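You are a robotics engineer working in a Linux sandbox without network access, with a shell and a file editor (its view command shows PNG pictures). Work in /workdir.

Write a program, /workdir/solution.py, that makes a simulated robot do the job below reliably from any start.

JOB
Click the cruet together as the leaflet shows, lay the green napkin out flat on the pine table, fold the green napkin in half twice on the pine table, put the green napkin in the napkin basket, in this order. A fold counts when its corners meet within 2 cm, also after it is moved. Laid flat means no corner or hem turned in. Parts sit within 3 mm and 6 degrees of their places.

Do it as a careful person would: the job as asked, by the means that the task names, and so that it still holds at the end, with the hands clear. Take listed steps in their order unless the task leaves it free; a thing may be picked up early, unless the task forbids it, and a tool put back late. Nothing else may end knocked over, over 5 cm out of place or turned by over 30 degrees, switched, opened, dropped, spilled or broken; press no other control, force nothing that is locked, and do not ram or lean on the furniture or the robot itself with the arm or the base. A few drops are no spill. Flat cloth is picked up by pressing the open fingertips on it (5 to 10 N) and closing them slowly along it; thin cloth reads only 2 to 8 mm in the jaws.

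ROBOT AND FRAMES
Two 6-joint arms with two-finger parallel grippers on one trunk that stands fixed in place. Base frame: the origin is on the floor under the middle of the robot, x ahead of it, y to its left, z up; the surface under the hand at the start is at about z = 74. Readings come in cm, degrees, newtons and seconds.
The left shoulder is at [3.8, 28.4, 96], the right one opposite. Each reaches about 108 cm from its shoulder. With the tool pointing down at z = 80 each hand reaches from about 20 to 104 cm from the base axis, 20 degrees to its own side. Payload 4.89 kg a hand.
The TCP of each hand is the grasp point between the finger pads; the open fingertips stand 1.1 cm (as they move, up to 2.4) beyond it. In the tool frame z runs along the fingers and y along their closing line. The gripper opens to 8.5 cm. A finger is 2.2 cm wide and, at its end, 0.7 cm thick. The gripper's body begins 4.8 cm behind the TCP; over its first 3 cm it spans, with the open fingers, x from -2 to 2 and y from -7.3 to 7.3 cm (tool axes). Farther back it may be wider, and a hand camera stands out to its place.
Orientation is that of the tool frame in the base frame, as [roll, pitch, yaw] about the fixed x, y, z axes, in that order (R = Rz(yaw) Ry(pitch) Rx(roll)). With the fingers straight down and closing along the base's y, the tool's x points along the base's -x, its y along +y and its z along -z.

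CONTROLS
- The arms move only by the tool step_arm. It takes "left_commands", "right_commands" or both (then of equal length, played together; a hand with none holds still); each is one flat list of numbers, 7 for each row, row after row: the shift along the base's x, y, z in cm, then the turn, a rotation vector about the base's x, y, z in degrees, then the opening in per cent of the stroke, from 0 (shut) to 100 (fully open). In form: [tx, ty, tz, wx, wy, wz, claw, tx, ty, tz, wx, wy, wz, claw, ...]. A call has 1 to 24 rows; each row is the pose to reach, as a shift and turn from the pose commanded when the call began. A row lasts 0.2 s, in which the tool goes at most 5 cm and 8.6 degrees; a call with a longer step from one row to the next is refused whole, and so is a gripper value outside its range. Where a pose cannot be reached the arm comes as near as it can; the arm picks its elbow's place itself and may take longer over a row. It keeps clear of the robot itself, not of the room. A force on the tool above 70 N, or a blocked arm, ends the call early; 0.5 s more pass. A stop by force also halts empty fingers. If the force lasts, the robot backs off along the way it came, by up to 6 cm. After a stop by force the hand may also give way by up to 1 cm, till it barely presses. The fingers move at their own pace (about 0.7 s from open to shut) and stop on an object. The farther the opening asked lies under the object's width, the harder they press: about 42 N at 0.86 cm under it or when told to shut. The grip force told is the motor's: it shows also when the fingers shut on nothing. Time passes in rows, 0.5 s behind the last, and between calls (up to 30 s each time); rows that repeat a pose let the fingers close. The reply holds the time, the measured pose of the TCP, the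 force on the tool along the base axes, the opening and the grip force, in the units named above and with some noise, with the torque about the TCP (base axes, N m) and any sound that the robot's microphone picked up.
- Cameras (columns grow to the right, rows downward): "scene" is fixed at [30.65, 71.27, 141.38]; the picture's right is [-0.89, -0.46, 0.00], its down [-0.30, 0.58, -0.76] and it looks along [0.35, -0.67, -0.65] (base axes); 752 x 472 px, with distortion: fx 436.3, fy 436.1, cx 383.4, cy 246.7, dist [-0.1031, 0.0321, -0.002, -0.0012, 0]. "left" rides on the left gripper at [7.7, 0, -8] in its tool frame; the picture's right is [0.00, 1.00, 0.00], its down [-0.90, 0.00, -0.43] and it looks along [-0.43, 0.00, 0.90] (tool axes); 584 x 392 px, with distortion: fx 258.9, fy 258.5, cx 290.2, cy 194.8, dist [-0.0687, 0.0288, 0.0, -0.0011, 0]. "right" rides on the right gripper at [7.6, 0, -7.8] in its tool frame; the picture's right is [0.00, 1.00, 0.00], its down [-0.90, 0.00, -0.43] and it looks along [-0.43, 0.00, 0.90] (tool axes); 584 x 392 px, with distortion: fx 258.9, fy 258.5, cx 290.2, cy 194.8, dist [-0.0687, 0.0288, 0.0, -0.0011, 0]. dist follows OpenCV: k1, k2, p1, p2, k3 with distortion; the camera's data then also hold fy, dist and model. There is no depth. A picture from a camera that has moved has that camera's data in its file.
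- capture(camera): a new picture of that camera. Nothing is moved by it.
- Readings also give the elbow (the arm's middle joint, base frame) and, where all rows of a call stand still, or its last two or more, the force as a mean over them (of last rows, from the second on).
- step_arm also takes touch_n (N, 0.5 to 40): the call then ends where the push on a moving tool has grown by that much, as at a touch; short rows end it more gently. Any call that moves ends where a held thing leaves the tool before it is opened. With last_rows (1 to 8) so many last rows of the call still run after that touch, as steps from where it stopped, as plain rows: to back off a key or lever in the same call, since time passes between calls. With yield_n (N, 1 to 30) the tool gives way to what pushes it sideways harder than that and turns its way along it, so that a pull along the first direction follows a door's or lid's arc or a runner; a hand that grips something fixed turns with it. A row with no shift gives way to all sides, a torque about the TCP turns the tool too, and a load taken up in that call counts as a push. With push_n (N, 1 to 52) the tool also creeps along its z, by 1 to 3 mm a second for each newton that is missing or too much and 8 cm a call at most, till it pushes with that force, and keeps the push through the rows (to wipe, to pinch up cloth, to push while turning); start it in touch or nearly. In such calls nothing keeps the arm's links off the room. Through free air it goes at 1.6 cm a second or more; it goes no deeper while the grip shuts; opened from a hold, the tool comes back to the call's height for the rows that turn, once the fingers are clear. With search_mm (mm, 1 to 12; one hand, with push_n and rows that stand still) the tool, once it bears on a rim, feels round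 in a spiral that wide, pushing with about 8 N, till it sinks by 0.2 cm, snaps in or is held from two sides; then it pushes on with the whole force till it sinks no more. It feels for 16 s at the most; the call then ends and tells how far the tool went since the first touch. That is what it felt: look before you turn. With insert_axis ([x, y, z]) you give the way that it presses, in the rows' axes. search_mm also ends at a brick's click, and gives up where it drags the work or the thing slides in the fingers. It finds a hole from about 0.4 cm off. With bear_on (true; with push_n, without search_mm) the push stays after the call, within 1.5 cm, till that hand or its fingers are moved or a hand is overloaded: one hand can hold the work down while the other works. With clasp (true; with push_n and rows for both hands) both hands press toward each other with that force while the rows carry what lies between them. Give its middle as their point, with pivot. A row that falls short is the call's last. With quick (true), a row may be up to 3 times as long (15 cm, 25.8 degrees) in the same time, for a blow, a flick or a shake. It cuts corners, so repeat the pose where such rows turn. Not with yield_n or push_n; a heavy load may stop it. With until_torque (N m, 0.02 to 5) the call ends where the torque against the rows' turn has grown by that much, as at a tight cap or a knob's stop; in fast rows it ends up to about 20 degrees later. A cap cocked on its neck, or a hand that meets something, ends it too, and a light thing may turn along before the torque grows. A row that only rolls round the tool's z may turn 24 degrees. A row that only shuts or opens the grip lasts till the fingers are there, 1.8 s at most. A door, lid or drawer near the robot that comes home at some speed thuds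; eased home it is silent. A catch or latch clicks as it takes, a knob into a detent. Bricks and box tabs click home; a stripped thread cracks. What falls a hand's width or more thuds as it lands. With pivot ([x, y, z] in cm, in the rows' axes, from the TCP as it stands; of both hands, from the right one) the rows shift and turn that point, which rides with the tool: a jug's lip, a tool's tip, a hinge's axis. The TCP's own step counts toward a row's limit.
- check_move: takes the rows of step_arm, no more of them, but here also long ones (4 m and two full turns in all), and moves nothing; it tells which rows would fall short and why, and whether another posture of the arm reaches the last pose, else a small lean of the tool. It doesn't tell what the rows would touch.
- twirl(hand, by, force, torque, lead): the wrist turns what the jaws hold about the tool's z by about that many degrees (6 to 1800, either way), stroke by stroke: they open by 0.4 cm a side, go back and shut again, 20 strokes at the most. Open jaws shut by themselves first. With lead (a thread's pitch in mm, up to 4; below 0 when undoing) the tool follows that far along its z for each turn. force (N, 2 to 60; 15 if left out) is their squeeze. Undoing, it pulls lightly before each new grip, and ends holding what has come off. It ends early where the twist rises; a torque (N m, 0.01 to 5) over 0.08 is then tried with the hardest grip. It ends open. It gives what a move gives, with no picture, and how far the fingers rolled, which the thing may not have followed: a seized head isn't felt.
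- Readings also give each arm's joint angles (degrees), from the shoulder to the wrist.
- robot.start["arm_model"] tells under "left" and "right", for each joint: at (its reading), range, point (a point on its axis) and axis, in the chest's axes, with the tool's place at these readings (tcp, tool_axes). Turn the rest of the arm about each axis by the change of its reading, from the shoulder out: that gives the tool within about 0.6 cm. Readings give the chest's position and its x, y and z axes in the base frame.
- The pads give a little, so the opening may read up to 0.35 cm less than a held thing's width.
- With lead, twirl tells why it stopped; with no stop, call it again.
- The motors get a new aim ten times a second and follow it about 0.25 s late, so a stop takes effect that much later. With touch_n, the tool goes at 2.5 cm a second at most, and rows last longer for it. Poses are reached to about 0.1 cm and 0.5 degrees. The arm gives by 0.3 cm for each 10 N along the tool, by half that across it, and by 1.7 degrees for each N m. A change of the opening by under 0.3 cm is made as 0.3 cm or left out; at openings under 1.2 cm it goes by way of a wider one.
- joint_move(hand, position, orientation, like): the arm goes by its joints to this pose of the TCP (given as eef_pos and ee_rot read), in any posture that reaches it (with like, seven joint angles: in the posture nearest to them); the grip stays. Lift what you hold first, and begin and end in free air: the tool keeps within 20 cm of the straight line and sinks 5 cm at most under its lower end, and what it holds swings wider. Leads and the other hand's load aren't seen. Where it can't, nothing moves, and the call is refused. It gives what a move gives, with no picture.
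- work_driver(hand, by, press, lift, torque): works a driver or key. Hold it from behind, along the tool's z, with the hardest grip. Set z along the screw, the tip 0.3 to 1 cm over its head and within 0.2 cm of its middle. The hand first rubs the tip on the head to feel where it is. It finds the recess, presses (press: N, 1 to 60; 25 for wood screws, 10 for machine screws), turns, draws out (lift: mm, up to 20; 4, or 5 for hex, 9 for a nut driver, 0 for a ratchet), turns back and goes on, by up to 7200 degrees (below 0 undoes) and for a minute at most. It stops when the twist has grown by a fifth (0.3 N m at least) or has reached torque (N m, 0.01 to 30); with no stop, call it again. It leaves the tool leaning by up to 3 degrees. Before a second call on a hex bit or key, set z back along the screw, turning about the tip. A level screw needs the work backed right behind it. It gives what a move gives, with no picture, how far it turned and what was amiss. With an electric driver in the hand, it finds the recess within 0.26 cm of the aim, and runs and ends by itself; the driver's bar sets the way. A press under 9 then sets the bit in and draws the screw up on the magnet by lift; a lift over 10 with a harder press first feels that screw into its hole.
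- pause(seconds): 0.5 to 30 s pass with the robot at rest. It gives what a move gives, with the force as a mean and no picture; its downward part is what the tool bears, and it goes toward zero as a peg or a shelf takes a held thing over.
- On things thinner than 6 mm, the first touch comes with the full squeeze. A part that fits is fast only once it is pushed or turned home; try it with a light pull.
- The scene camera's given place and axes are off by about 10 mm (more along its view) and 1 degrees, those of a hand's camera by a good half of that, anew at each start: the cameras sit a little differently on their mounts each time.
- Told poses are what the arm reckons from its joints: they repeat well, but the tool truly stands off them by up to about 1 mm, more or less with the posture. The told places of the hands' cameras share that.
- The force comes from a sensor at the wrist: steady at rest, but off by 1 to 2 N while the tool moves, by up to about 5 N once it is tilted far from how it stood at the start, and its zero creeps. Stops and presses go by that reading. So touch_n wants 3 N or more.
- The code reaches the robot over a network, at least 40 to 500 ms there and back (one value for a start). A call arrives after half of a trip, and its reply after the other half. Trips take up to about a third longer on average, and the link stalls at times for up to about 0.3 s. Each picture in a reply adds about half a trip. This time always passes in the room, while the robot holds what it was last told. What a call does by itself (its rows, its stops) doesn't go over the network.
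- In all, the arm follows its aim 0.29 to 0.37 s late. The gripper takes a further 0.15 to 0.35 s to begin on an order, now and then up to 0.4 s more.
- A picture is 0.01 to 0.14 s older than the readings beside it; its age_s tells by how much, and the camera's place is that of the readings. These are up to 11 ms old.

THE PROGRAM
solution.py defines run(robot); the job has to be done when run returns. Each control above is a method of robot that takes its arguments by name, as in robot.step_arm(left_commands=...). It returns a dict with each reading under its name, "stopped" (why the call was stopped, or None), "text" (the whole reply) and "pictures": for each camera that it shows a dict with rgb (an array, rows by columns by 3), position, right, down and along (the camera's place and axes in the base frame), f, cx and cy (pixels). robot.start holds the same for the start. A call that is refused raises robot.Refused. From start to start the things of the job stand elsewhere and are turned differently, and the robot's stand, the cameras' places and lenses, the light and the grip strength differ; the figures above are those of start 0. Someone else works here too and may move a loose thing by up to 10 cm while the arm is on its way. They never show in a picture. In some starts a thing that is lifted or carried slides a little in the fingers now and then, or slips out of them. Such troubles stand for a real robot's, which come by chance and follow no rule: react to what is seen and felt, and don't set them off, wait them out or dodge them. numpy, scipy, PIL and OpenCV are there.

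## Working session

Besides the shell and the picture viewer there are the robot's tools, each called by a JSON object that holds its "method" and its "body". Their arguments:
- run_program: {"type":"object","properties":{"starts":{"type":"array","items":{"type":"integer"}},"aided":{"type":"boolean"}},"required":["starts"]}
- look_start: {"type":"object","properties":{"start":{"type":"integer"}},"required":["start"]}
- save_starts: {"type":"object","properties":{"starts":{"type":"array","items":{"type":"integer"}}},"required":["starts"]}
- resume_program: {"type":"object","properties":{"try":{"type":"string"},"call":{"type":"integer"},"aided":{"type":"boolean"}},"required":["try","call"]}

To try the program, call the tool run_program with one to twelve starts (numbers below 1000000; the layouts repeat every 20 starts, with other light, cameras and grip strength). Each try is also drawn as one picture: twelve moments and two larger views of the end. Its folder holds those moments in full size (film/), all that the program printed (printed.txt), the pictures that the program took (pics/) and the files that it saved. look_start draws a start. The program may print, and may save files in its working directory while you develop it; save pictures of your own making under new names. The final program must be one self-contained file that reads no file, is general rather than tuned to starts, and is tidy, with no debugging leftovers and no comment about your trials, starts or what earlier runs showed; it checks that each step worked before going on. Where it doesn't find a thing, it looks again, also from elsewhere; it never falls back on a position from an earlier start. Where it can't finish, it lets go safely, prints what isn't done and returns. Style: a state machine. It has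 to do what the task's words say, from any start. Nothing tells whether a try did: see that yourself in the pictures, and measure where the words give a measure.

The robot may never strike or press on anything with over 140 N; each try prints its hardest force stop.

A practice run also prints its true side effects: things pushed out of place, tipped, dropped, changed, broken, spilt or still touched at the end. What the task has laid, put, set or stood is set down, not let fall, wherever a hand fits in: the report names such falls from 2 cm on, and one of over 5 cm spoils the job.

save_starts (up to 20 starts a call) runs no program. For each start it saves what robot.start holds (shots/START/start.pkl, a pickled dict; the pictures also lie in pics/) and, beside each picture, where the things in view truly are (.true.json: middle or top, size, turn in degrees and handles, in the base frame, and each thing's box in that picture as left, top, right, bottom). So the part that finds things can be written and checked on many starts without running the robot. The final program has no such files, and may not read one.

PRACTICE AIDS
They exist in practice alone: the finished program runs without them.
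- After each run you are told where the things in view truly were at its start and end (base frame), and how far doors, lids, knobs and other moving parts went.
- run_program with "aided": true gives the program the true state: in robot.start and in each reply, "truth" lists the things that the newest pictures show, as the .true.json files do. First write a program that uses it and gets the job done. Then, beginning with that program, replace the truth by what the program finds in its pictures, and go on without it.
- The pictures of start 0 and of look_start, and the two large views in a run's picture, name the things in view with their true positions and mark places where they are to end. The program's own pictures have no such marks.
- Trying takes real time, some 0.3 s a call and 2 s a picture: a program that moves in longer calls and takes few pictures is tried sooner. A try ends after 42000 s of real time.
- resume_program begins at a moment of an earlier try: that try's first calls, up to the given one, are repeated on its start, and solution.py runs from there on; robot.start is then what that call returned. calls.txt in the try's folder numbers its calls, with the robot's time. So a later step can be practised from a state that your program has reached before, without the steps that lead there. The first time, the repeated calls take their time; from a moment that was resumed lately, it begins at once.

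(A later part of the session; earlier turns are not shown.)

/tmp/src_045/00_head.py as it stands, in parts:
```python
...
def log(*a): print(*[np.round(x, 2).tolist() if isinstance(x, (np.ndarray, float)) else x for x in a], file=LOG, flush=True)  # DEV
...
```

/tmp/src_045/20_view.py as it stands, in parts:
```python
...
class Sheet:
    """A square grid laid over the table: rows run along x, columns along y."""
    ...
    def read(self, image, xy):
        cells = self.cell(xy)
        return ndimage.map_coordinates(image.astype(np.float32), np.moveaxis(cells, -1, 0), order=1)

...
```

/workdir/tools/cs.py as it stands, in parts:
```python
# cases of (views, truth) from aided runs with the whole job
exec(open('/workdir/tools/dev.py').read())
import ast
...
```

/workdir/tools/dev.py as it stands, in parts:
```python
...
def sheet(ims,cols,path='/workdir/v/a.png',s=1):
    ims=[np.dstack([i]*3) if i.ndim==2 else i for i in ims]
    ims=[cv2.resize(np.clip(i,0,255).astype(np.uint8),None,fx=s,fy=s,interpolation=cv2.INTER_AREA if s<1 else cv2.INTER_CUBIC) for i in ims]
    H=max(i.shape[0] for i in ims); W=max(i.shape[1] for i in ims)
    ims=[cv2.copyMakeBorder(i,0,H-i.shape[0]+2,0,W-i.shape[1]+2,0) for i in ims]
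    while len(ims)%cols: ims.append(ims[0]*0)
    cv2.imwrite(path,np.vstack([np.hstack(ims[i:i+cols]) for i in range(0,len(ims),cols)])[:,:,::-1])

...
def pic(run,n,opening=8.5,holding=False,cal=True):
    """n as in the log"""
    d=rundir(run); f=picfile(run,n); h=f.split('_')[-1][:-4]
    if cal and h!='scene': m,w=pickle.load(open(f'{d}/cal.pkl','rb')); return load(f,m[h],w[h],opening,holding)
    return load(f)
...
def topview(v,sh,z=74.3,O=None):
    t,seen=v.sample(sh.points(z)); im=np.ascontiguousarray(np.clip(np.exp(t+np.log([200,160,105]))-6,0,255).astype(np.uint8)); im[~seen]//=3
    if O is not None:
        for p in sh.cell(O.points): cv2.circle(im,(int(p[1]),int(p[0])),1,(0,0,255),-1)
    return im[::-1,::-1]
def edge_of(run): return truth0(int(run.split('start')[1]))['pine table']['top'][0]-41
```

```bash
cd /workdir && echo 100; sed -n 375,484p runs/045_start100/log.txt | cut -c1-260; for s in 101 102 114 119 107 103 113 116 106; do echo "== $s"; grep "^STATE\|^END\|^OVERH\|^FOLDED\|^PINCH\|^LEFT\|TRAIL\|TOO" runs/045_start$s/log.txt | sed -n '/STATE fold_once/,$p' | grep -v "check_\|press_" | cut -c1-170; done
```

```text
100
STATE fold_again 482.8 268
#269 t=488.4 l [44.49, 3.97, 82.4] F[1.3, 0.4, 2.3] w8.51 g0.1 r [44.6, -7.87, 82.43] F[1.1, -2.3, 0.7] w8.51 g0.0   
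#270 t=490.9 l [49.06, 3.94, 74.67] F[0.6, 0.3, 1.7] w8.51 g0.1 r [49.07, -7.96, 74.6] F[0.4, -2.1, 0.2] w8.51 g0.1   
#271 t=492.7 l [48.9, 3.97, 77.85] F[1.6, 0.9, 0.6] w8.51 g0.0 r [48.94, -7.98, 77.77] F[0.9, -2.0, 0.0] w8.49 g0.0   
#272 t=495.5 l [44.95, 4.04, 76.58] F[2.0, -0.1, 1.8] w0.64 g0.1 r [45.01, -8.06, 76.58] F[1.5, -1.9, 0.2] w0.55 g0.0   
#273 t=496.9 l [44.95, 4.03, 76.65] F[2.7, 0.0, 3.7] w0.23 g40.1 r [44.96, -8.01, 76.76] F[1.9, -2.2, 3.1] w0.23 g43.6   
#274 t=498.3 l [44.94, 4.03, 77.21] F[2.2, 0.5, 2.5] w0.21 g39.8 r [44.95, -7.99, 77.27] F[1.1, -2.1, 0.9] w0.21 g43.3   
PINCH {'left': 0.21, 'right': 0.21} [39.8, 43.3] 
#275 t=500.2 l [49.49, 5.07, 84.49] F[-0.1, 0.0, -1.6] w0.21 g39.7 r [49.47, -7.1, 84.52] F[0.3, -0.1, -0.5] w0.21 g44.1   
#276 t=504.2 l [43.42, 5.05, 92.44] F[-0.2, 0.2, -1.2] w0.21 g39.4 r [43.49, -7.06, 92.45] F[0.8, 0.1, -0.3] w0.21 g44.3   
#277 t=509.9 l [60.74, 5.06, 89.06] F[0.0, -0.4, -1.1] w0.21 g39.5 r [60.73, -7.08, 89.0] F[0.6, 0.2, -0.4] w0.21 g43.7   
   pic 278 left
   pic 279 right
END [-0.61, -1.9] 4.36
#280 t=514.7 l [46.8, 3.05, 77.68] F[1.9, 1.0, 3.1] w0.21 g39.6 r [48.63, -8.89, 77.65] F[1.2, -2.5, 0.1] w0.21 g43.4   
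#281 t=516.5 l [46.79, 3.05, 77.68] F[1.9, 0.8, 2.4] w2.0 g0.1 r [48.63, -8.89, 77.66] F[1.2, -2.3, -0.1] w2.0 g0.0   
#282 t=518.3 l [45.73, 2.98, 85.63] F[2.3, 0.6, 1.4] w2.0 g0.1 r [47.62, -8.97, 85.7] F[1.3, -2.5, -0.4] w2.0 g0.1   
#283 t=520.9 l [47.04, 3.15, 77.68] F[0.3, 0.5, -0.7] w0.0 g34.6 r [48.93, -8.78, 77.66] F[0.2, 0.0, -0.6] w0.0 g34.6   
#284 t=522.6 l [47.06, 3.14, 76.99] F[0.2, 0.1, -0.4] w0.0 g34.5 r [48.93, -8.79, 76.98] F[0.2, 0.0, -0.3] w0.0 g34.9   
#285 t=524.0 l [47.04, 3.17, 83.54] F[-0.5, -1.1, -1.2] w0.0 g34.5 r [48.84, -8.87, 83.52] F[-0.2, 0.3, 0.4] w0.0 g35.2   
#286 t=528.2 l [58.15, 11.04, 108.27] F[-0.8, 0.3, -1.6] w8.51 g0.1 r [58.21, -13.03, 108.24] F[0.2, 0.5, -0.2] w8.51 g0.0   
   pic 287 left
   pic 288 right
box 21.6 [59.5, 32.0] -2.0 0.97
box 14.0 [63.7, -35.0] -2.0 1.1
STATE press_crease 528.2 288
#289 t=532.9 l [58.01, 11.53, 88.33] F[0.1, -0.2, -0.6] w0.0 g25.6 r [60.96, -14.1, 88.39] F[0.0, 0.2, 0.4] w0.0 g35.6   
#290 t=534.9 l [58.78, 4.78, 79.45] F[-0.3, -0.1, -0.5] w0.0 g25.9 r [60.16, -7.34, 79.43] F[0.5, -0.2, 0.0] w0.0 g35.5   
#291 t=537.3 l [58.82, 4.77, 77.01] F[-0.9, -0.6, 3.0] w0.0 g25.9 r [60.16, -7.33, 77.02] F[0.0, 0.1, 2.1] w0.0 g35.5 touch_n  
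#292 t=539.1 l [58.74, 4.79, 85.07] F[0.0, 0.1, -1.5] w0.0 g26.4 r [60.12, -7.36, 85.03] F[0.7, -0.1, -0.9] w0.0 g35.3   
#293 t=542.9 l [58.22, 11.03, 108.26] F[-0.8, -0.3, -1.2] w8.51 g0.0 r [58.16, -13.05, 108.24] F[0.5, 0.2, -0.2] w8.51 g0.0   
   pic 294 left
   pic 295 right
box 21.6 [59.5, 32.0] -2.0 0.99
box 14.0 [63.7, -35.0] -2.0 1.09
STATE check_overhang 542.9 295
OVERHANG [1.54, 0.29]
FOLDED? [14.81, 14.57] blunt [0.4, 0.25, 0.28, 0.35] astray [0.12, 0.13, 0.09, 0.24] level 0.4
STATE push_to_edge 542.9 295
#296 t=547.9 l [61.09, 11.49, 88.4] F[-0.8, 0.0, -0.8] w0.0 g34.9 r [64.01, -14.18, 88.37] F[0.7, 0.1, 0.5] w0.0 g35.7   
#297 t=549.9 l [61.84, 4.72, 77.73] F[-0.4, -0.3, -0.5] w0.0 g34.9 r [63.2, -7.36, 77.66] F[0.9, -0.2, 0.0] w0.0 g35.7   
#298 t=552.8 l [59.42, 4.82, 76.53] F[2.2, -0.4, 1.8] w0.0 g34.4 r [59.68, -7.32, 76.45] F[0.7, -0.6, 0.3] w0.0 g35.3   
#299 t=554.6 l [59.87, 4.87, 84.54] F[-0.9, -0.7, -1.3] w0.0 g34.3 r [60.18, -7.33, 84.45] F[0.3, 0.0, -0.6] w0.0 g35.2   
#300 t=558.5 l [58.22, 11.01, 108.25] F[-0.2, 0.9, -1.4] w8.51 g0.2 r [58.18, -13.03, 108.23] F[0.4, 0.2, -0.2] w8.51 g0.0   
   pic 301 left
   pic 302 right
box 21.6 [59.5, 32.0] -2.0 0.98
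box 14.0 [63.7, -35.0] -2.0 1.09
STATE check_overhang 558.5 302
OVERHANG [2.05, 1.4]
FOLDED? [14.32, 14.52] blunt [0.29, 0.4, 0.27, 0.21] astray [0.24, 0.13, 0.09, 0.25] level 0.4
STATE push_to_edge 558.5 302
#303 t=563.0 l [60.84, 11.42, 88.42] F[-0.4, 0.0, -0.6] w0.0 g35.2 r [61.79, -14.35, 88.34] F[0.4, 0.4, 0.0] w0.0 g32.7   
#304 t=565.0 l [61.08, 4.59, 77.65] F[-0.2, 0.2, -1.3] w0.0 g35.4 r [61.51, -7.55, 77.68] F[0.3, 0.0, 0.1] w0.0 g33.0   
#305 t=567.8 l [59.19, 4.64, 76.54] F[1.8, -0.3, 2.4] w0.0 g35.6 r [58.5, -7.52, 76.48] F[0.3, -0.2, -0.3] w0.0 g32.9   
#306 t=569.7 l [59.66, 4.68, 84.52] F[-1.2, 0.2, -0.8] w0.0 g34.7 r [58.99, -7.52, 84.42] F[0.7, 0.0, -0.5] w0.0 g32.3   
#307 t=573.5 l [58.13, 11.0, 108.23] F[0.0, -0.2, -1.0] w8.51 g0.1 r [58.21, -13.05, 108.24] F[0.1, 0.5, 0.3] w8.51 g0.1   
   pic 308 left
   pic 309 right
box 21.6 [59.5, 32.0] -2.0 0.97
box 14.0 [63.7, -35.0] -2.0 1.1
STATE check_overhang 573.5 309
OVERHANG [2.12, 2.41]
FOLDED? [14.05, 14.56] blunt [0.44, 0.42, 0.31, 0.21] astray [0.09, 0.15, 0.1, 0.26] level 0.5
STATE stow 573.5 309
#310 t=579.2 l [44.53, 4.74, 82.44] F[1.3, 0.8, 1.9] w8.51 g0.1 r [44.55, -7.18, 82.45] F[1.5, -1.6, 0.4] w8.51 g0.0   
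#311 t=581.6 l [48.62, 4.74, 74.61] F[1.5, 0.5, 0.8] w8.51 g0.1 r [48.63, -7.15, 74.6] F[1.0, -2.1, 0.0] w8.51 g0.1   
#312 t=583.4 l [48.94, 4.81, 78.01] F[1.9, 1.3, 1.5] w8.51 g0.0 r [48.97, -7.2, 78.02] F[1.1, -1.8, -0.4] w8.51 g0.0   
#313 t=586.4 l [44.95, 4.9, 76.78] F[2.1, 0.6, 1.6] w0.64 g0.1 r [44.92, -7.27, 76.84] F[1.1, -1.6, 0.3] w1.31 g26.5  stopped in row 10 (left hand): the held thing left the tool; the commanded  
#314 t=588.0 l [44.96, 4.9, 76.8] F[2.4, 0.5, 2.0] w0.21 g43.7 r [44.92, -7.27, 76.84] F[1.4, -1.9, -0.1] w1.31 g26.7   
#315 t=589.4 l [44.95, 4.88, 77.33] F[1.7, 0.3, 1.5] w0.21 g43.5 r [44.95, -7.3, 77.34] F[1.0, -2.1, -0.1] w1.31 g26.8   
PINCH {'left': 0.21, 'right': 1.31} [43.5, 26.8] 
#316 t=592.6 l [59.0, 5.14, 89.41] F[0.2, -1.3, -1.3] w0.21 g43.7 r [58.97, -7.18, 89.44] F[0.5, 1.2, -0.2] w0.16 g23.7   
   pic 317 left
   pic 318 right
LEFT BEHIND 0.0
#319 t=597.5 l [52.7, 38.31, 98.43] F[-0.2, -0.5, -0.3] w0.21 g43.8 r [52.3, 26.18, 98.43] F[0.5, -0.2, -0.9] w0.16 g23.6   
   pic 320 left
   pic 321 right
box 21.6 [63.45, 32.0] -3.0 0.6
#322 t=600.2 l [50.82, 38.81, 90.9] F[-0.5, -1.0, -1.2] w0.21 g43.7 r [50.14, 26.59, 90.95] F[0.6, 0.1, -0.4] w0.16 g23.7   
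#323 t=604.2 l [68.42, 37.84, 78.47] F[-1.0, -0.6, -0.8] w0.21 g43.4 r [67.52, 25.42, 78.61] F[0.1, 0.4, -0.7] w0.16 g23.5   
#324 t=606.2 l [68.39, 37.85, 78.49] F[-1.2, -0.1, -1.3] w2.0 g0.1 r [67.51, 25.42, 78.61] F[0.1, 0.5, -0.8] w1.96 g0.0   
#325 t=608.0 l [69.4, 37.78, 86.49] F[0.1, -0.6, -1.9] w2.0 g0.1 r [67.17, 23.89, 86.55] F[0.1, 0.0, -1.2] w1.96 g0.0   
#326 t=610.2 l [69.47, 37.77, 78.15] F[-0.6, 0.3, 0.1] w0.0 g35.0 r [68.82, 25.58, 78.14] F[0.6, -0.4, -0.3] w0.0 g35.5   
#327 t=611.9 l [69.46, 37.75, 77.41] F[-0.2, -0.8, -0.3] w0.0 g35.4 r [68.84, 25.61, 77.41] F[0.6, -0.2, -0.3] w0.0 g34.9   
#328 t=613.3 l [69.47, 37.72, 84.01] F[0.2, 0.2, -0.6] w0.0 g34.8 r [68.88, 25.53, 84.02] F[0.5, -0.2, -0.5] w0.0 g35.7   
#329 t=617.1 l [64.17, 40.03, 108.22] F[-0.3, -0.2, -1.0] w8.51 g0.1 r [63.46, 15.34, 108.2] F[0.3, 0.1, -0.7] w8.51 g0.0   
   pic 330 left
   pic 331 right
box 21.6 [76.35, 37.6] 36.0 0.05
box 14.0 [63.9, -34.2] -2.0 0.63
STATE check_basket 617.1 331
#332 t=619.7 l [64.18, 40.02, 108.21] F[-0.3, -0.2, -1.0] w8.51 g0.0 r [63.46, 15.35, 108.2] F[0.4, 0.6, -0.4] w8.51 g0.1   
   pic 333 left
   pic 334 right
box 21.6 [76.35, 37.6] 36.0 0.05
box 14.0 [63.9, -34.2] -2.0 0.63
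STATE shake_out 619.7 334
#335 t=625.2 r [47.93, -52.02, 105.99] F[0.4, 0.4, -0.3] w8.51 g0.1   
#336 t=627.2 l [57.5, 29.08, 88.21] F[0.2, 0.7, 0.1] w4.65 g0.1   
#337 t=628.8 l [57.52, 29.1, 81.66] F[0.5, -0.3, -0.4] w4.65 g0.0   
#338 t=631.4 l [57.54, 29.09, 77.44] F[-0.3, 0.1, 0.1] w4.65 g0.0 touch_n  
#339 t=633.0 l [57.53, 29.09, 76.95] F[-0.4, 0.5, 3.9] w4.65 g0.4 push_n  
#340 t=636.6 l [57.59, 29.13, 77.22] F[-1.6, 0.5, 7.3] w0.53 g5.5 push_n  
STAGE1 {'left': (0.53, 5.5)}
#341 t=642.5 l [57.62, 29.12, 77.22] F[-0.8, 0.1, 6.6] w0.48 g5.2   
#342 t=644.5 l [57.52, 29.17, 77.93] F[0.5, 0.7, -0.8] w0.28 g44.2   
PINCH {'left': 0.28} [44.2] 
TRAIL ['left']
== 101
STATE fold_once 444.8 251
PINCH {'left': 0.22, 'right': 0.22} [39.3, 38.5] 
OVERHANG [1.52, 1.65]
FOLDED? [29.12, 14.61] blunt [0.32, 0.12, 0.21, 0.57] astray [0.26, 0.23, 0.13, 0.24] level 0.0
STATE fold_again 482.9 268
PINCH {'left': 0.22, 'right': 0.22} [38.6, 38.6] 
END [-0.41, 9.39] 4.66
OVERHANG [0.87, -0.03]
FOLDED? [14.5, 14.73] blunt [0.33, 0.19, 0.25, 0.23] astray [0.16, 0.17, 0.22, 0.1] level 0.1
STATE push_to_edge 544.8 295
OVERHANG [2.03, 1.6]
FOLDED? [13.98, 14.77] blunt [0.37, 0.38, 0.25, 0.71] astray [0.16, 0.09, 0.11, 0.18] level 0.2
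STATE stow 560.4 302
PINCH {'left': 0.32, 'right': 0.29} [39.4, 38.3] 
LEFT BEHIND 0.0
FOLDED? [14.56, 14.68] blunt [0.37, 0.53, 0.38, 0.03] astray [0.1, 0.09, 0.21, 0.36] level 0.3
== 102
STATE fold_once 465.9 263
PINCH {'left': 0.19, 'right': 0.19} [29.1, 30.1] 
OVERHANG [1.38, 1.58]
FOLDED? [28.82, 14.57] blunt [0.15, 0.4, -0.03, 0.41] astray [0.23, 0.2, 0.17, 0.25] level 0.0
STATE fold_again 511.2 281
PINCH {'left': 0.19, 'right': 0.19} [30.1, 30.0] 
END [-0.57, 8.41] 5.66
OVERHANG [0.98, -1.13]
FOLDED? [14.46, 14.84] blunt [0.37, 0.26, 0.16, 0.22] astray [0.2, 0.12, 0.1, 0.07] level 0.2
STATE push_to_edge 571.4 308
OVERHANG [2.17, 1.71]
FOLDED? [13.54, 14.88] blunt [0.4, 0.64, 0.19, 0.91] astray [0.38, 0.1, 0.15, 0.15] level 0.3
STATE stow 587.2 315
PINCH {'left': 1.1, 'right': 0.3} [29.8, 10.5] 
LEFT BEHIND 0.0
FOLDED? [14.66, 15.02] blunt [0.25, 0.2, 0.09, 0.36] astray [0.04, 0.26, 0.33, 0.16] level 0.3
== 114
STATE fold_once 425.5 248
PINCH {'left': 0.19, 'right': 0.19} [38.1, 38.4] 
OVERHANG [1.67, 1.59]
FOLDED? [29.04, 14.36] blunt [0.21, 0.3, 0.44, 0.23] astray [0.09, 0.41, 0.17, 0.23] level 0.0
STATE fold_again 468.2 266
PINCH {'left': 0.19, 'right': 0.19} [37.8, 37.7] 
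END [-0.38, -0.4] 4.53
OVERHANG [0.96, -0.09]
FOLDED? [14.71, 14.59] blunt [0.51, 0.13, 0.25, 0.13] astray [0.3, 0.14, 0.14, 0.21] level 0.1
STATE push_to_edge 527.5 293
OVERHANG [1.95, 2.22]
FOLDED? [14.39, 14.59] blunt [0.45, 0.31, 0.23, 0.15] astray [0.41, 0.18, 0.23, 0.21] level 0.1
STATE stow 542.9 300
PINCH {'left': 0.29, 'right': 0.32} [37.9, 38.0] 
LEFT BEHIND 0.0
FOLDED? [14.63, 14.65] blunt [0.24, 0.57, 0.24, -0.03] astray [0.07, 0.24, 0.21, 0.36] level 0.2
== 119
STATE fold_once 623.5 331
PINCH {'left': 0.2, 'right': 0.2} [39.2, 39.0] 
OVERHANG [1.85, 1.84]
FOLDED? [29.29, 14.51] blunt [0.07, 0.45, 1.17, 0.46] astray [0.13, 0.31, 0.17, 0.24] level 0.1
STATE fold_again 664.8 349
PINCH {'left': 0.2, 'right': 0.2} [38.8, 39.2] 
END [-0.66, 1.71] 5.65
OVERHANG [1.5, -0.96]
FOLDED? [14.74, 14.63] blunt [0.56, 0.34, 0.24, 0.22] astray [0.34, 0.16, 0.05, 0.24] level 0.2
STATE push_to_edge 725.3 376
OVERHANG [2.64, 1.83]
FOLDED? [14.33, 14.72] blunt [0.26, 0.54, 0.27, 0.44] astray [0.1, 0.05, 0.16, 0.11] level 0.3
STATE stow 741.2 383
PINCH {'left': 0.29, 'right': 0.29} [39.1, 37.8] 
LEFT BEHIND 0.0
FOLDED? [14.8, 14.59] blunt [0.25, 0.37, 0.38, 0.15] astray [0.07, 0.2, 0.11, 0.38] level 0.3
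== 107
STATE fold_once 486.3 288
PINCH {'left': 0.2, 'right': 0.2} [28.6, 28.5] 
OVERHANG [1.53, 1.54]
FOLDED? [29.02, 14.5] blunt [0.61, 0.38, 0.41, 0.33] astray [0.13, 0.15, 0.13, 0.2] level 0.3
STATE fold_again 527.2 305
PINCH {'left': 0.2, 'right': 0.2} [27.9, 29.1] 
END [-0.49, 8.04] 5.6
OVERHANG [1.05, 0.7]
FOLDED? [14.62, 14.69] blunt [0.37, 0.22, 0.34, 0.3] astray [0.1, 0.25, 0.17, 0.12] level 0.3
STATE push_to_edge 584.0 332
OVERHANG [2.11, 1.66]
FOLDED? [14.2, 14.7] blunt [0.39, 0.38, 0.35, 0.29] astray [0.19, 0.14, 0.16, 0.07] level 0.4
STATE stow 598.2 339
PINCH {'left': 0.29, 'right': 0.32} [28.3, 28.7] 
LEFT BEHIND 0.0
FOLDED? [14.76, 14.8] blunt [0.17, 0.49, 0.33, 0.22] astray [0.08, 0.14, 0.12, 0.11] level 0.5
== 103
STATE fold_once 530.6 289
PINCH {'left': 0.2, 'right': 0.2} [30.4, 31.1] 
OVERHANG [1.43, 1.54]
FOLDED? [29.0, 14.5] blunt [0.47, 0.47, 0.34, 0.35] astray [0.07, 0.26, 0.3, 0.26] level 0.2
STATE fold_again 578.3 307
PINCH {'left': 0.2, 'right': 0.2} [30.7, 31.0] 
END [-1.38, -1.77] 1.97
OVERHANG [1.21, 1.34]
FOLDED? [14.62, 14.73] blunt [0.24, 0.31, 0.39, 0.26] astray [0.11, 0.13, 0.13, 0.13] level 0.5
STATE push_to_edge 637.6 334
OVERHANG [2.08, 1.84]
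FOLDED? [14.19, 14.77] blunt [0.5, 0.36, 0.43, 0.43] astray [0.2, 0.13, 0.09, 0.14] level 0.5
STATE stow 652.3 341
PINCH {'left': 0.31, 'right': 0.31} [12.7, 30.5] 
LEFT BEHIND 0.0
FOLDED? [14.7, 14.67] blunt [0.15, 0.19, 0.15, 0.18] astray [0.13, 0.21, 0.1, 0.14] level 0.4
== 113
STATE fold_once 558.7 313
PINCH {'left': 0.21, 'right': 0.21} [42.9, 42.5] 
OVERHANG [1.56, 1.55]
FOLDED? [29.18, 14.6] blunt [0.75, 0.39, 0.61, 0.39] astray [0.11, 0.26, 0.2, 0.23] level 0.4
STATE fold_again 595.8 331
PINCH {'left': 0.21, 'right': 0.23} [42.9, 42.9] 
END [0.75, 4.2] 8.83
OVERHANG [0.69, -0.99]
FOLDED? [14.61, 14.79] blunt [0.75, 0.53, 0.42, -0.07] astray [0.12, 0.17, 0.15, 0.15] level 0.6
STATE push_to_edge 652.8 358
OVERHANG [2.14, 1.13]
FOLDED? [14.41, 14.82] blunt [0.69, 0.79, 0.38, 0.09] astray [0.09, 0.31, 0.37, 0.21] level 0.5
STATE push_to_edge 667.3 365
OVERHANG [2.48, 1.78]
FOLDED? [14.28, 14.83] blunt [1.02, 0.8, 0.37, 0.2] astray [0.13, 0.36, 0.38, 0.22] level 0.6
STATE stow 681.3 372
PINCH {'left': 0.28, 'right': 0.32} [43.2, 43.1] 
LEFT BEHIND 0.0
FOLDED? [14.57, 14.74] blunt [0.46, 0.57, 0.16, 0.09] astray [0.08, 0.08, 0.09, 0.33] level 0.3
== 116
STATE fold_once 505.9 280
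PINCH {'left': 0.2, 'right': 0.2} [33.7, 33.7] 
OVERHANG [1.4, 1.52]
FOLDED? [29.11, 14.51] blunt [0.64, 0.45, 0.33, 0.23] astray [0.2, 0.27, 0.33, 0.38] level 0.2
STATE fold_again 545.1 297
PINCH {'left': 0.2, 'right': 0.2} [30.6, 33.6] 
END [-0.62, 10.44] 2.32
OVERHANG [0.62, 0.51]
FOLDED? [14.86, 14.76] blunt [0.44, 0.21, 0.31, 0.29] astray [0.21, 0.08, 0.17, 0.1] level 0.4
STATE push_to_edge 606.6 324
OVERHANG [1.94, 1.95]
FOLDED? [14.5, 14.74] blunt [0.32, 0.45, 0.31, 0.28] astray [0.34, 0.09, 0.21, 0.13] level 0.4
STATE stow 622.0 331
PINCH {'left': 0.29, 'right': 0.32} [33.5, 33.6] 
LEFT BEHIND 0.0
FOLDED? [14.79, 14.81] blunt [0.3, 0.54, 0.35, 0.16] astray [0.06, 0.08, 0.22, 0.35] level 0.3
== 106
STATE fold_once 402.0 243
PINCH {'left': 0.19, 'right': 0.19} [28.2, 29.4] 
OVERHANG [1.49, 1.74]
FOLDED? [29.25, 14.46] blunt [-0.19, 0.51, 0.56, 0.16] astray [0.25, 0.28, 0.21, 0.32] level 0.3
STATE fold_again 440.6 261
PINCH {'left': 0.19, 'right': 0.19} [29.4, 29.9] 
END [-0.5, 1.93] 5.21
OVERHANG [1.3, -0.16]
FOLDED? [14.85, 14.73] blunt [0.57, 0.37, 0.43, 0.32] astray [0.21, 0.17, 0.15, 0.21] level 0.4
STATE push_to_edge 498.1 288
OVERHANG [2.08, 2.08]
FOLDED? [14.45, 14.7] blunt [0.11, 0.41, 0.45, 0.07] astray [0.26, 0.08, 0.15, 0.19] level 0.5
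STATE stow 512.8 295
PINCH {'left': 1.47, 'right': 0.35} [24.7, 29.4] 
LEFT BEHIND 0.0
FOLDED? [14.74, 14.84] blunt [0.29, 0.56, 0.26, 0.28] astray [0.07, 0.29, 0.16, 0.22] level 0.7
```

```bash
cd /workdir && cat tools/after.py; cat tools/dev.py | head -60; ls runs/045_start109/pics | tail -30
```

```text
# after.py start:call ... : the napkin before and after the lay that begins at that call
exec(open('/workdir/tools/cs.py').read())
RUN=os.environ.get('RUN','044'); ims=[]
def shot(run,L,i,tag,grips=None):
    l=L[i]; c=np.array(ast.literal_eval(l[l.index('[['):l.index(']]')+2])); lane=np.array(ast.literal_eval(l.split('lane')[1].strip()))
    vs=[pic(run,n) for n in pics_before(L,i)]; sh=Sheet(lane+[21,0],22,22/150)
    t,s=vs[0].sample(sh.points(74.2)); t2,s2=vs[1].sample(sh.points(74.2)); t=np.where((s&((sh.xy[...,1]>lane[1])|~s2))[...,None],t,t2)
    im=np.ascontiguousarray(show(t,np.log([200,160,105])).astype(np.uint8)); px=lambda p:tuple(int(x) for x in (300-sh.cell(p[:2]+lane))[::-1].round())
    for k,p in enumerate(c): cv2.circle(im,px(p),2,(255,0,0),-1); cv2.putText(im,f'{k}',px(p),0,.5,(255,0,0),1)
    for g in grips or (): cv2.circle(im,px(np.array(g[:2])),4,(0,0,255),2)
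    cv2.putText(im,tag,(3,12),0,.45,(0,0,255),1); return im
for a in sys.argv[1:]:
    s,*ns=a.split(':'); run=f'{RUN}_start{s}'; L=loglines(run)
    for n in ns:
        i=next(k for k,l in enumerate(L) if l.startswith('STATE') and l.endswith(' '+n) and 'check' not in l)
        b=max(k for k in range(i) if L[k].startswith('NAP seen'))
        g=ast.literal_eval(L[i+1].split(None,4)[4]) if L[i+1].startswith('GRIPS') else None
        ims.append(shot(run,L,b,f'{s} before {n}',g))
sheet(ims,5)
import sys,glob,json,os,types,pickle,numpy as np,cv2
_s=''.join(open(m).read() for m in sorted(glob.glob('/workdir/src/[0-9][0-9]_*.py'))).replace("open('log.txt', 'w')","__import__('sys').stdout if __import__('os').environ.get('V') else open('/dev/null','w')")
exec(compile(_s,'sol','exec'),globals())
def load(path,mount=np.zeros(6),wood=np.zeros(3),opening=8.5,holding=False):
    d=json.load(open(path.replace('.png','.json'))); d['rgb']=cv2.imread(path)[:,:,::-1].copy()
    return View(d,mount,wood,opening,holding)
def truth0(i):
    th={}
    for c in ('scene','left','right'):
        for t in json.load(open(f'/workdir/shots/{i%20}/pics/000_{c}.true.json'))['things']: th[t['name']]=t
    return th
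def sheet(ims,cols,path='/workdir/v/a.png',s=1):
    ims=[np.dstack([i]*3) if i.ndim==2 else i for i in ims]
    ims=[cv2.resize(np.clip(i,0,255).astype(np.uint8),None,fx=s,fy=s,interpolation=cv2.INTER_AREA if s<1 else cv2.INTER_CUBIC) for i in ims]
    H=max(i.shape[0] for i in ims); W=max(i.shape[1] for i in ims)
    ims=[cv2.copyMakeBorder(i,0,H-i.shape[0]+2,0,W-i.shape[1]+2,0) for i in ims]
    while len(ims)%cols: ims.append(ims[0]*0)
    cv2.imwrite(path,np.vstack([np.hstack(ims[i:i+cols]) for i in range(0,len(ims),cols)])[:,:,::-1])

np.set_printoptions(precision=2,suppress=True,linewidth=200)
def show(tone,wood=np.log([225,180,115])): return np.clip(np.exp(tone+wood)-6,0,255)[::-1,::-1]
def heat(m,lo=0,hi=1): return cv2.applyColorMap(np.clip((np.asarray(m,float)[::-1,::-1]-lo)/(hi-lo)*255,0,255).astype(np.uint8),cv2.COLORMAP_VIRIDIS)[:,:,::-1]
def views(run,h):
    m,w=pickle.load(open('/workdir/v/cal.pkl','rb'))[run,h]
    return [load(f,m,w) for f in sorted(glob.glob(f'/workdir/runs/{run}/pics/*_{h}.png'))]
RUNS=[(f'012_start{i}',i) for i in (3,21,22,24,25,26,27,38)]
def rundir(r): return glob.glob(f'/workdir/runs/{r}*')[0]
def pic(run,n,opening=8.5,holding=False,cal=True):
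    """n as in the log"""
    d=rundir(run); f=picfile(run,n); h=f.split('_')[-1][:-4]
    if cal and h!='scene': m,w=pickle.load(open(f'{d}/cal.pkl','rb')); return load(f,m[h],w[h],opening,holding)
    return load(f)
def loglines(run): return open(rundir(run)+'/log.txt').read().split('\n')
def pics_before(L,i,k=2): return [int(x.split()[1]) for x in L[:i] if x.startswith('   pic') and 'scene' not in x][-k:]
def picfile(run,n):
    ns=[int(x.split()[1]) for x in loglines(run) if x.startswith('   pic')]
    fs=sorted((f for f in glob.glob(rundir(run)+'/pics/*.png') if not f.split('/')[-1].startswith('000')),key=lambda f:int(f.split('/')[-1].split('_')[0]))
    return fs[len(fs)-len(ns)+ns.index(n)]
def topview(v,sh,z=74.3,O=None):
    t,seen=v.sample(sh.points(z)); im=np.ascontiguousarray(np.clip(np.exp(t+np.log([200,160,105]))-6,0,255).astype(np.uint8)); im[~seen]//=3
    if O is not None:
        for p in sh.cell(O.points): cv2.circle(im,(int(p[1]),int(p[0])),1,(0,0,255),-1)
    return im[::-1,::-1]
def edge_of(run): return truth0(int(run.split('start')[1]))['pine table']['top'][0]-41
343_right.json
343_right.png
352_left.json
352_left.png
353_right.json
353_right.png
359_left.json
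359_left.png
360_right.json
360_right.png
367_left.json
367_left.png
368_right.json
368_right.png
380_left.json
380_left.png
381_right.json
381_right.png
383_left.json
383_left.png
384_right.json
384_right.png
393_left.json
393_left.png
394_right.json
394_right.png
399_left.json
399_left.png
400_right.json
400_right.png
```

```bash
cd /workdir && cat > /tmp/v1.py <<'EOF'
exec(open('/workdir/tools/dev.py').read())
run='045_start109'; e=edge_of(run); ims=[]
for n,c in ((309,(e+6,-6)),(310,(e+6,-6)),(316,(e+6,-6)),(317,(e+6,-6)),(323,(e+6,-6)),(324,(e+6,-6)),(348,(49.5,17)),(349,(49.5,17)),(353,(49.5,17)),(354,(49.5,17))):
    sh=Sheet(c,12,12/170); ims.append(topview(pic(run,n),sh,74.6 if n<340 else 75))
ims+=[cv2.resize(pic(run,n).rgb[100:392,146:438],(341,341)) for n in (335,336)]
sheet(ims,4)
EOF
python3 /tmp/v1.py
```

```text
(no output)
```

View /workdir/v/a.png

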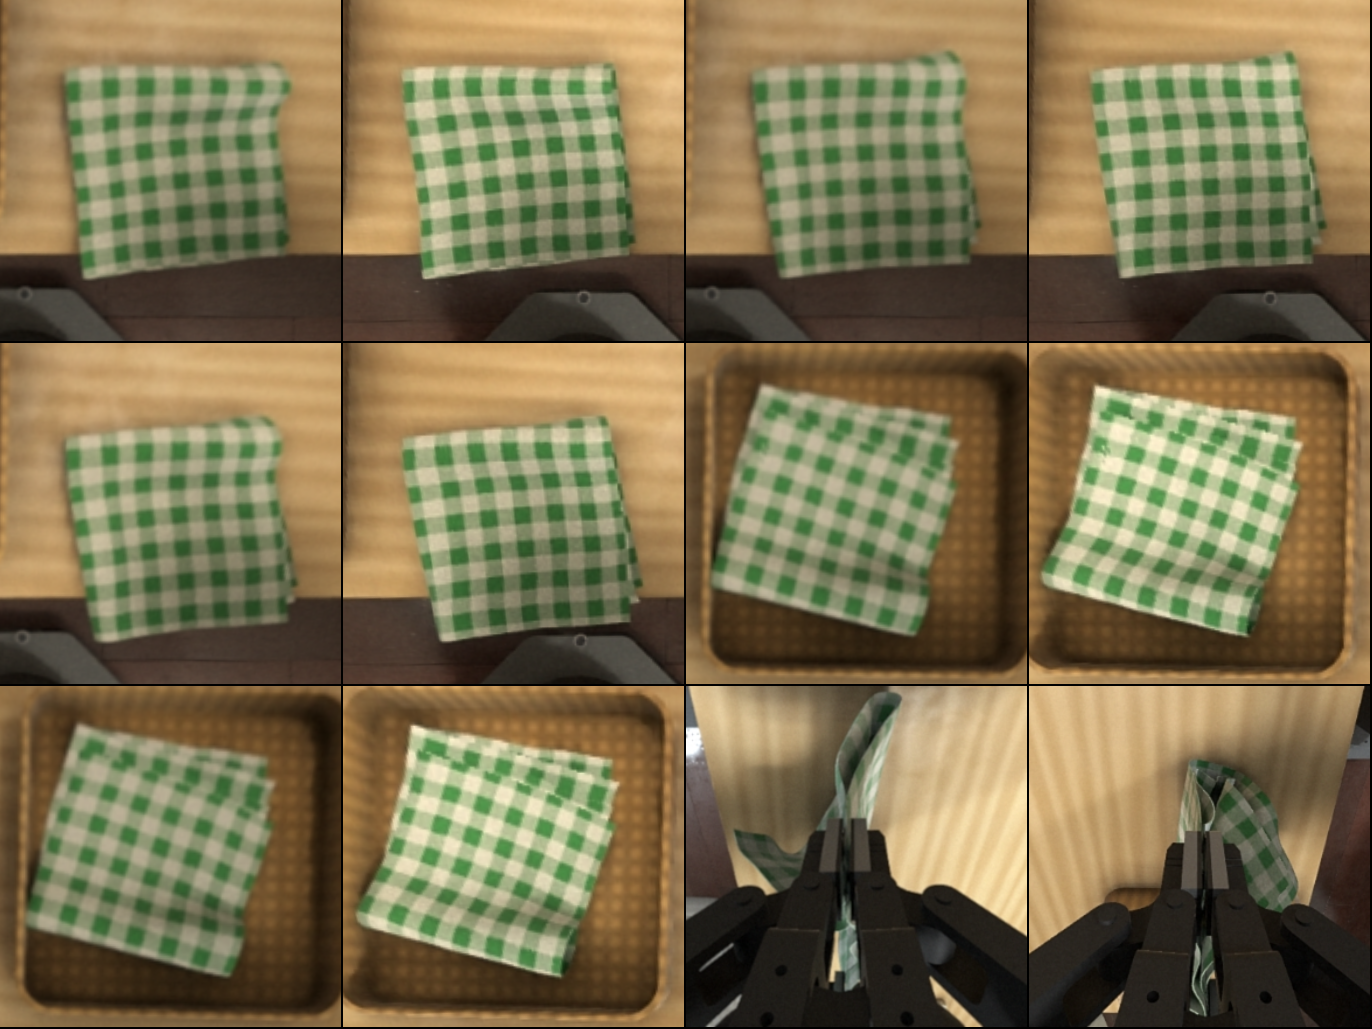

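```bash
cd /workdir && cat > /tmp/v1.py <<'EOF'
exec(open('/workdir/tools/dev.py').read())
run='045_start100'; e=edge_of(run); ims=[]
for n,c in ((288,(e+6,-1)),(295,(e+6,-1)),(302,(e+6,-1)),(309,(e+6,-1)),(330,(61,32)),(331,(61,32)),(562,(e+6,-1)),(569,(e+6,-1)),(729,(e+6,-1)),(736,(e+6,-1))):
    sh=Sheet(c,12+3*(n in(330,331)),(12+3*(n in(330,331)))/170); ims.append(topview(pic(run,n),sh,74.6))
ims+=[cv2.resize(pic(run,n).rgb,(341,229)) for n in (320,321)]
sheet(ims,4)
EOF
python3 /tmp/v1.py
```

```text
(no output)
```

View /workdir/v/a.png

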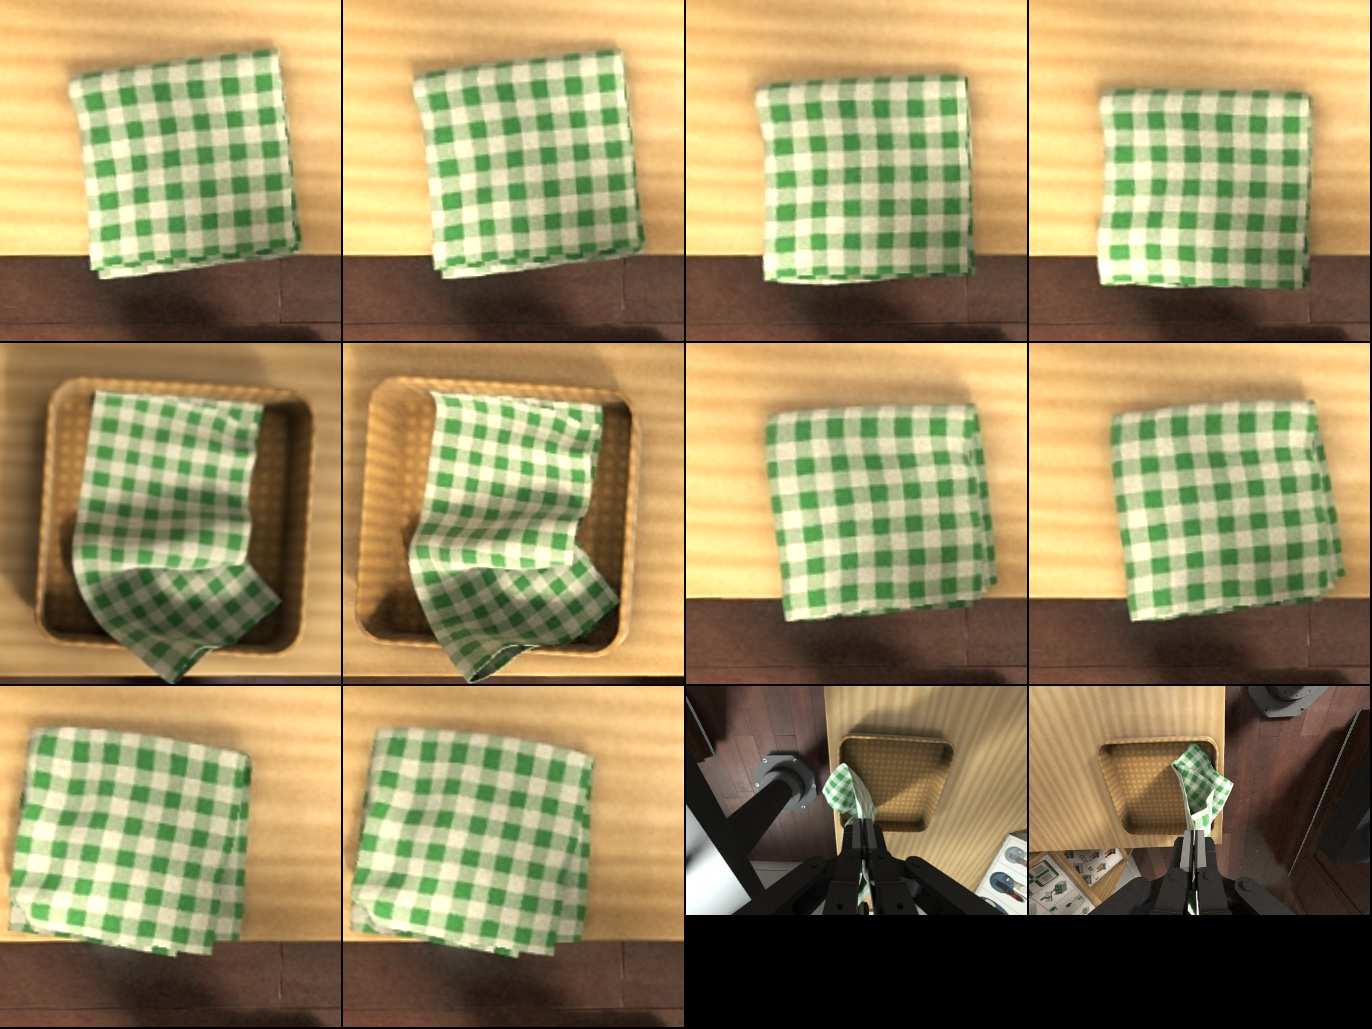

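```bash
cd /workdir && cat > /tmp/w.py <<'EOF'
import glob,re,ast,numpy as np
for f in sorted(glob.glob('/workdir/runs/0[34][0-9]_start*/log.txt')):
    L=open(f).read().split('\n'); w2=None; out=[]
    idx=[i for i,l in enumerate(L) if l.startswith('STATE')]+[len(L)]
    for a,b in zip(idx,idx[1:]):
        st=L[a].split()[1]; B=L[a:b]
        P=[l for l in B if l.startswith('PINCH')]
        if st=='fold_once' and P: w2=re.findall(r"': ([\d.]+)",P[0])
        if st in('fold_again','stow') and P and any(l.startswith('NAP top') for l in B):
            oh=[l for l in L[:a] if l.startswith('OVERHANG')]
            i=next(k for k,l in enumerate(B) if l.startswith('NAP top')); l=B[i]
            c=np.array(ast.literal_eval(l[l.index('[['):l.index(']]')+2]))
            last=[x for x in B[:i] if x.startswith('#')][-1]; ws=re.findall(r' w([\d.]+)',last)
            fin=[x for x in L[b-12:b] if x.startswith('NAP')][-1:] if st=='fold_again' else [x for x in B if x.startswith('NAP')][-1:]
            d=ast.literal_eval(fin[0].split(' d ')[1].split(' lane')[0]) if fin else [0]
            print(f.split('/')[3],st[:4],'w2',w2,oh[-1][8:] if oh else '',re.findall(r"': ([\d.]+)",P[0]),'R'*P[0].count('REGRIP'),'top',ws,'z',np.sort(c[:,2]).tolist(),'gap',d[-1])
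EOF
python3 /tmp/w.py | sed "s/'//g" | sort -k2,2 -s
```

```text
035_start3 fold w2 None  1.5 [0.17, 0.2]  top [0.17, 0.2] z [0.1, 0.1, 3.9, 12.4] gap 14.2
038_start3 fold w2 [0.2, 0.2]  [2.0, 2.1] [0.23, 0.2]  top [0.23, 0.2] z [0.1, 0.2, 12.2, 15.6] gap 4.0
039_start3 fold w2 [0.2, 0.2]  [1.55, 1.69] [0.2, 0.2]  top [0.2, 0.2] z [0.1, 0.1, 14.0, 14.5] gap 4.0
040_start3 fold w2 [0.2, 0.2]  [1.58, 1.68] [0.2, 0.2]  top [0.2, 0.2] z [0.1, 0.2, 14.2, 14.8] gap 1.9
041_start3 fold w2 [0.2, 0.2]  [1.68, 1.52] [0.2, 0.2]  top [0.2, 0.2] z [0.1, 0.1, 14.0, 14.3] gap 1.2
042_start60 fold w2 [0.2, 0.2]  [1.53, 1.41] [0.2, 0.2]  top [0.2, 0.2] z [0.7, 0.9, 13.7, 13.8] gap 0.7
042_start67 fold w2 [0.2, 0.2]  [1.7, 1.18] [0.2, 0.2]  top [0.2, 0.2] z [0.1, 0.2, 14.3, 14.5] gap 1.3
042_start78 fold w2 [0.2, 0.2]  [1.57, 1.9] [0.2, 0.2]  top [0.2, 0.2] z [0.1, 0.5, 14.3, 14.3] gap 1.1
042_start78 fold w2 [0.2, 0.2]  [1.53, 1.64] [0.2, 0.17]  top [0.2, 0.17] z [-1.6, -1.0, 3.1, 14.2] gap 16.6
044_start83 fold w2 [0.21, 0.21]  [1.6, 1.48] [0.21, 0.21]  top [0.21, 0.21] z [0.1, 0.1, 14.2, 14.2] gap 0.8
044_start83 fold w2 [0.21, 0.21]  [1.56, 1.34] [0.21, 0.21]  top [0.21, 0.21] z [0.1, 0.5, 14.3, 14.5] gap 1.1
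044_start85 fold w2 [0.2, 0.2]  [2.01, 1.78] [0.2, 0.2]  top [0.2, 0.2] z [0.1, 0.2, 14.7, 15.0] gap 1.2
044_start88 fold w2 [0.2, 0.2]  [1.37, 1.49] [0.2, 0.24]  top [0.2, 0.24] z [0.1, 0.2, 13.0, 15.1] gap 2.5
044_start91 fold w2 [0.22, 0.22]  [1.54, 1.47] [0.25, 0.22] R top [0.25, 0.22] z [0.1, 0.2, 14.2, 14.3] gap 0.9
044_start92 fold w2 [0.2, 0.2]  [1.58, 1.37] [0.2, 0.2]  top [0.2, 0.2] z [0.1, 1.2, 14.4, 14.5] gap 0.9
044_start97 fold w2 [0.2, 0.2]  [1.41, 1.4] [0.2, 0.2]  top [0.2, 0.2] z [0.1, 0.1, 14.2, 14.8] gap 1.5
044_start98 fold w2 [0.2, 0.2]  [1.63, 1.85] [0.2, 0.2]  top [0.2, 0.2] z [0.1, 0.1, 14.0, 14.3] gap 0.7
041_start3 stow w2 [0.2, 0.2]  [2.11, 1.6] [0.32, 0.29]  top [0.29, 0.29] z [14.2, 14.3, 14.4, 14.7] gap 1.3
042_start60 stow w2 [0.2, 0.2]  [2.13, 2.01] [0.27, 0.31]  top [0.27, 0.27] z [14.0, 14.4, 14.5, 14.7] gap 1.4
042_start67 stow w2 [0.2, 0.2]  [2.36, 1.89] [0.32, 0.36]  top [0.32, 0.32] z [13.8, 14.0, 15.1, 15.3] gap 2.0
042_start78 stow w2 [0.2, 0.2]  [2.26, 1.98] [0.36, 0.23]  top [0.33, 0.23] z [4.8, 12.2, 15.7, 17.1] gap 15.6
044_start83 stow w2 [0.21, 0.21]  [2.1, 2.3] [0.31, 0.31]  top [0.29, 0.31] z [15.8, 15.8, 15.9, 15.9] gap 0.7
044_start85 stow w2 [0.2, 0.2]  [2.26, 2.28] [0.31, 0.37]  top [0.27, 0.31] z [13.3, 15.6, 15.7, 16.2] gap 1.5
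044_start88 stow w2 [0.2, 0.2]  [2.0, 2.07] [0.28, 0.28]  top [0.28, 0.28] z [14.8, 14.9, 15.3, 15.8] gap 1.0
044_start91 stow w2 [0.22, 0.22]  [2.58, 1.81] [0.32, 0.32] R top [0.32, 0.29] z [14.5, 14.7, 14.8, 15.0] gap 1.3
044_start92 stow w2 [0.2, 0.2]  [1.82, 1.73] [0.26, 0.26]  top [0.26, 0.26] z [14.1, 14.3, 14.3, 14.6] gap 0.9
044_start97 stow w2 [0.2, 0.2]  [2.24, 2.0] [0.32, 0.32]  top [0.28, 0.28] z [13.9, 14.3, 14.4, 14.9] gap 1.8
044_start98 stow w2 [0.2, 0.2]  [2.14, 1.6] [0.33, 0.33]  top [0.28, 0.28] z [14.5, 14.5, 14.6, 14.8] gap 1.4
```

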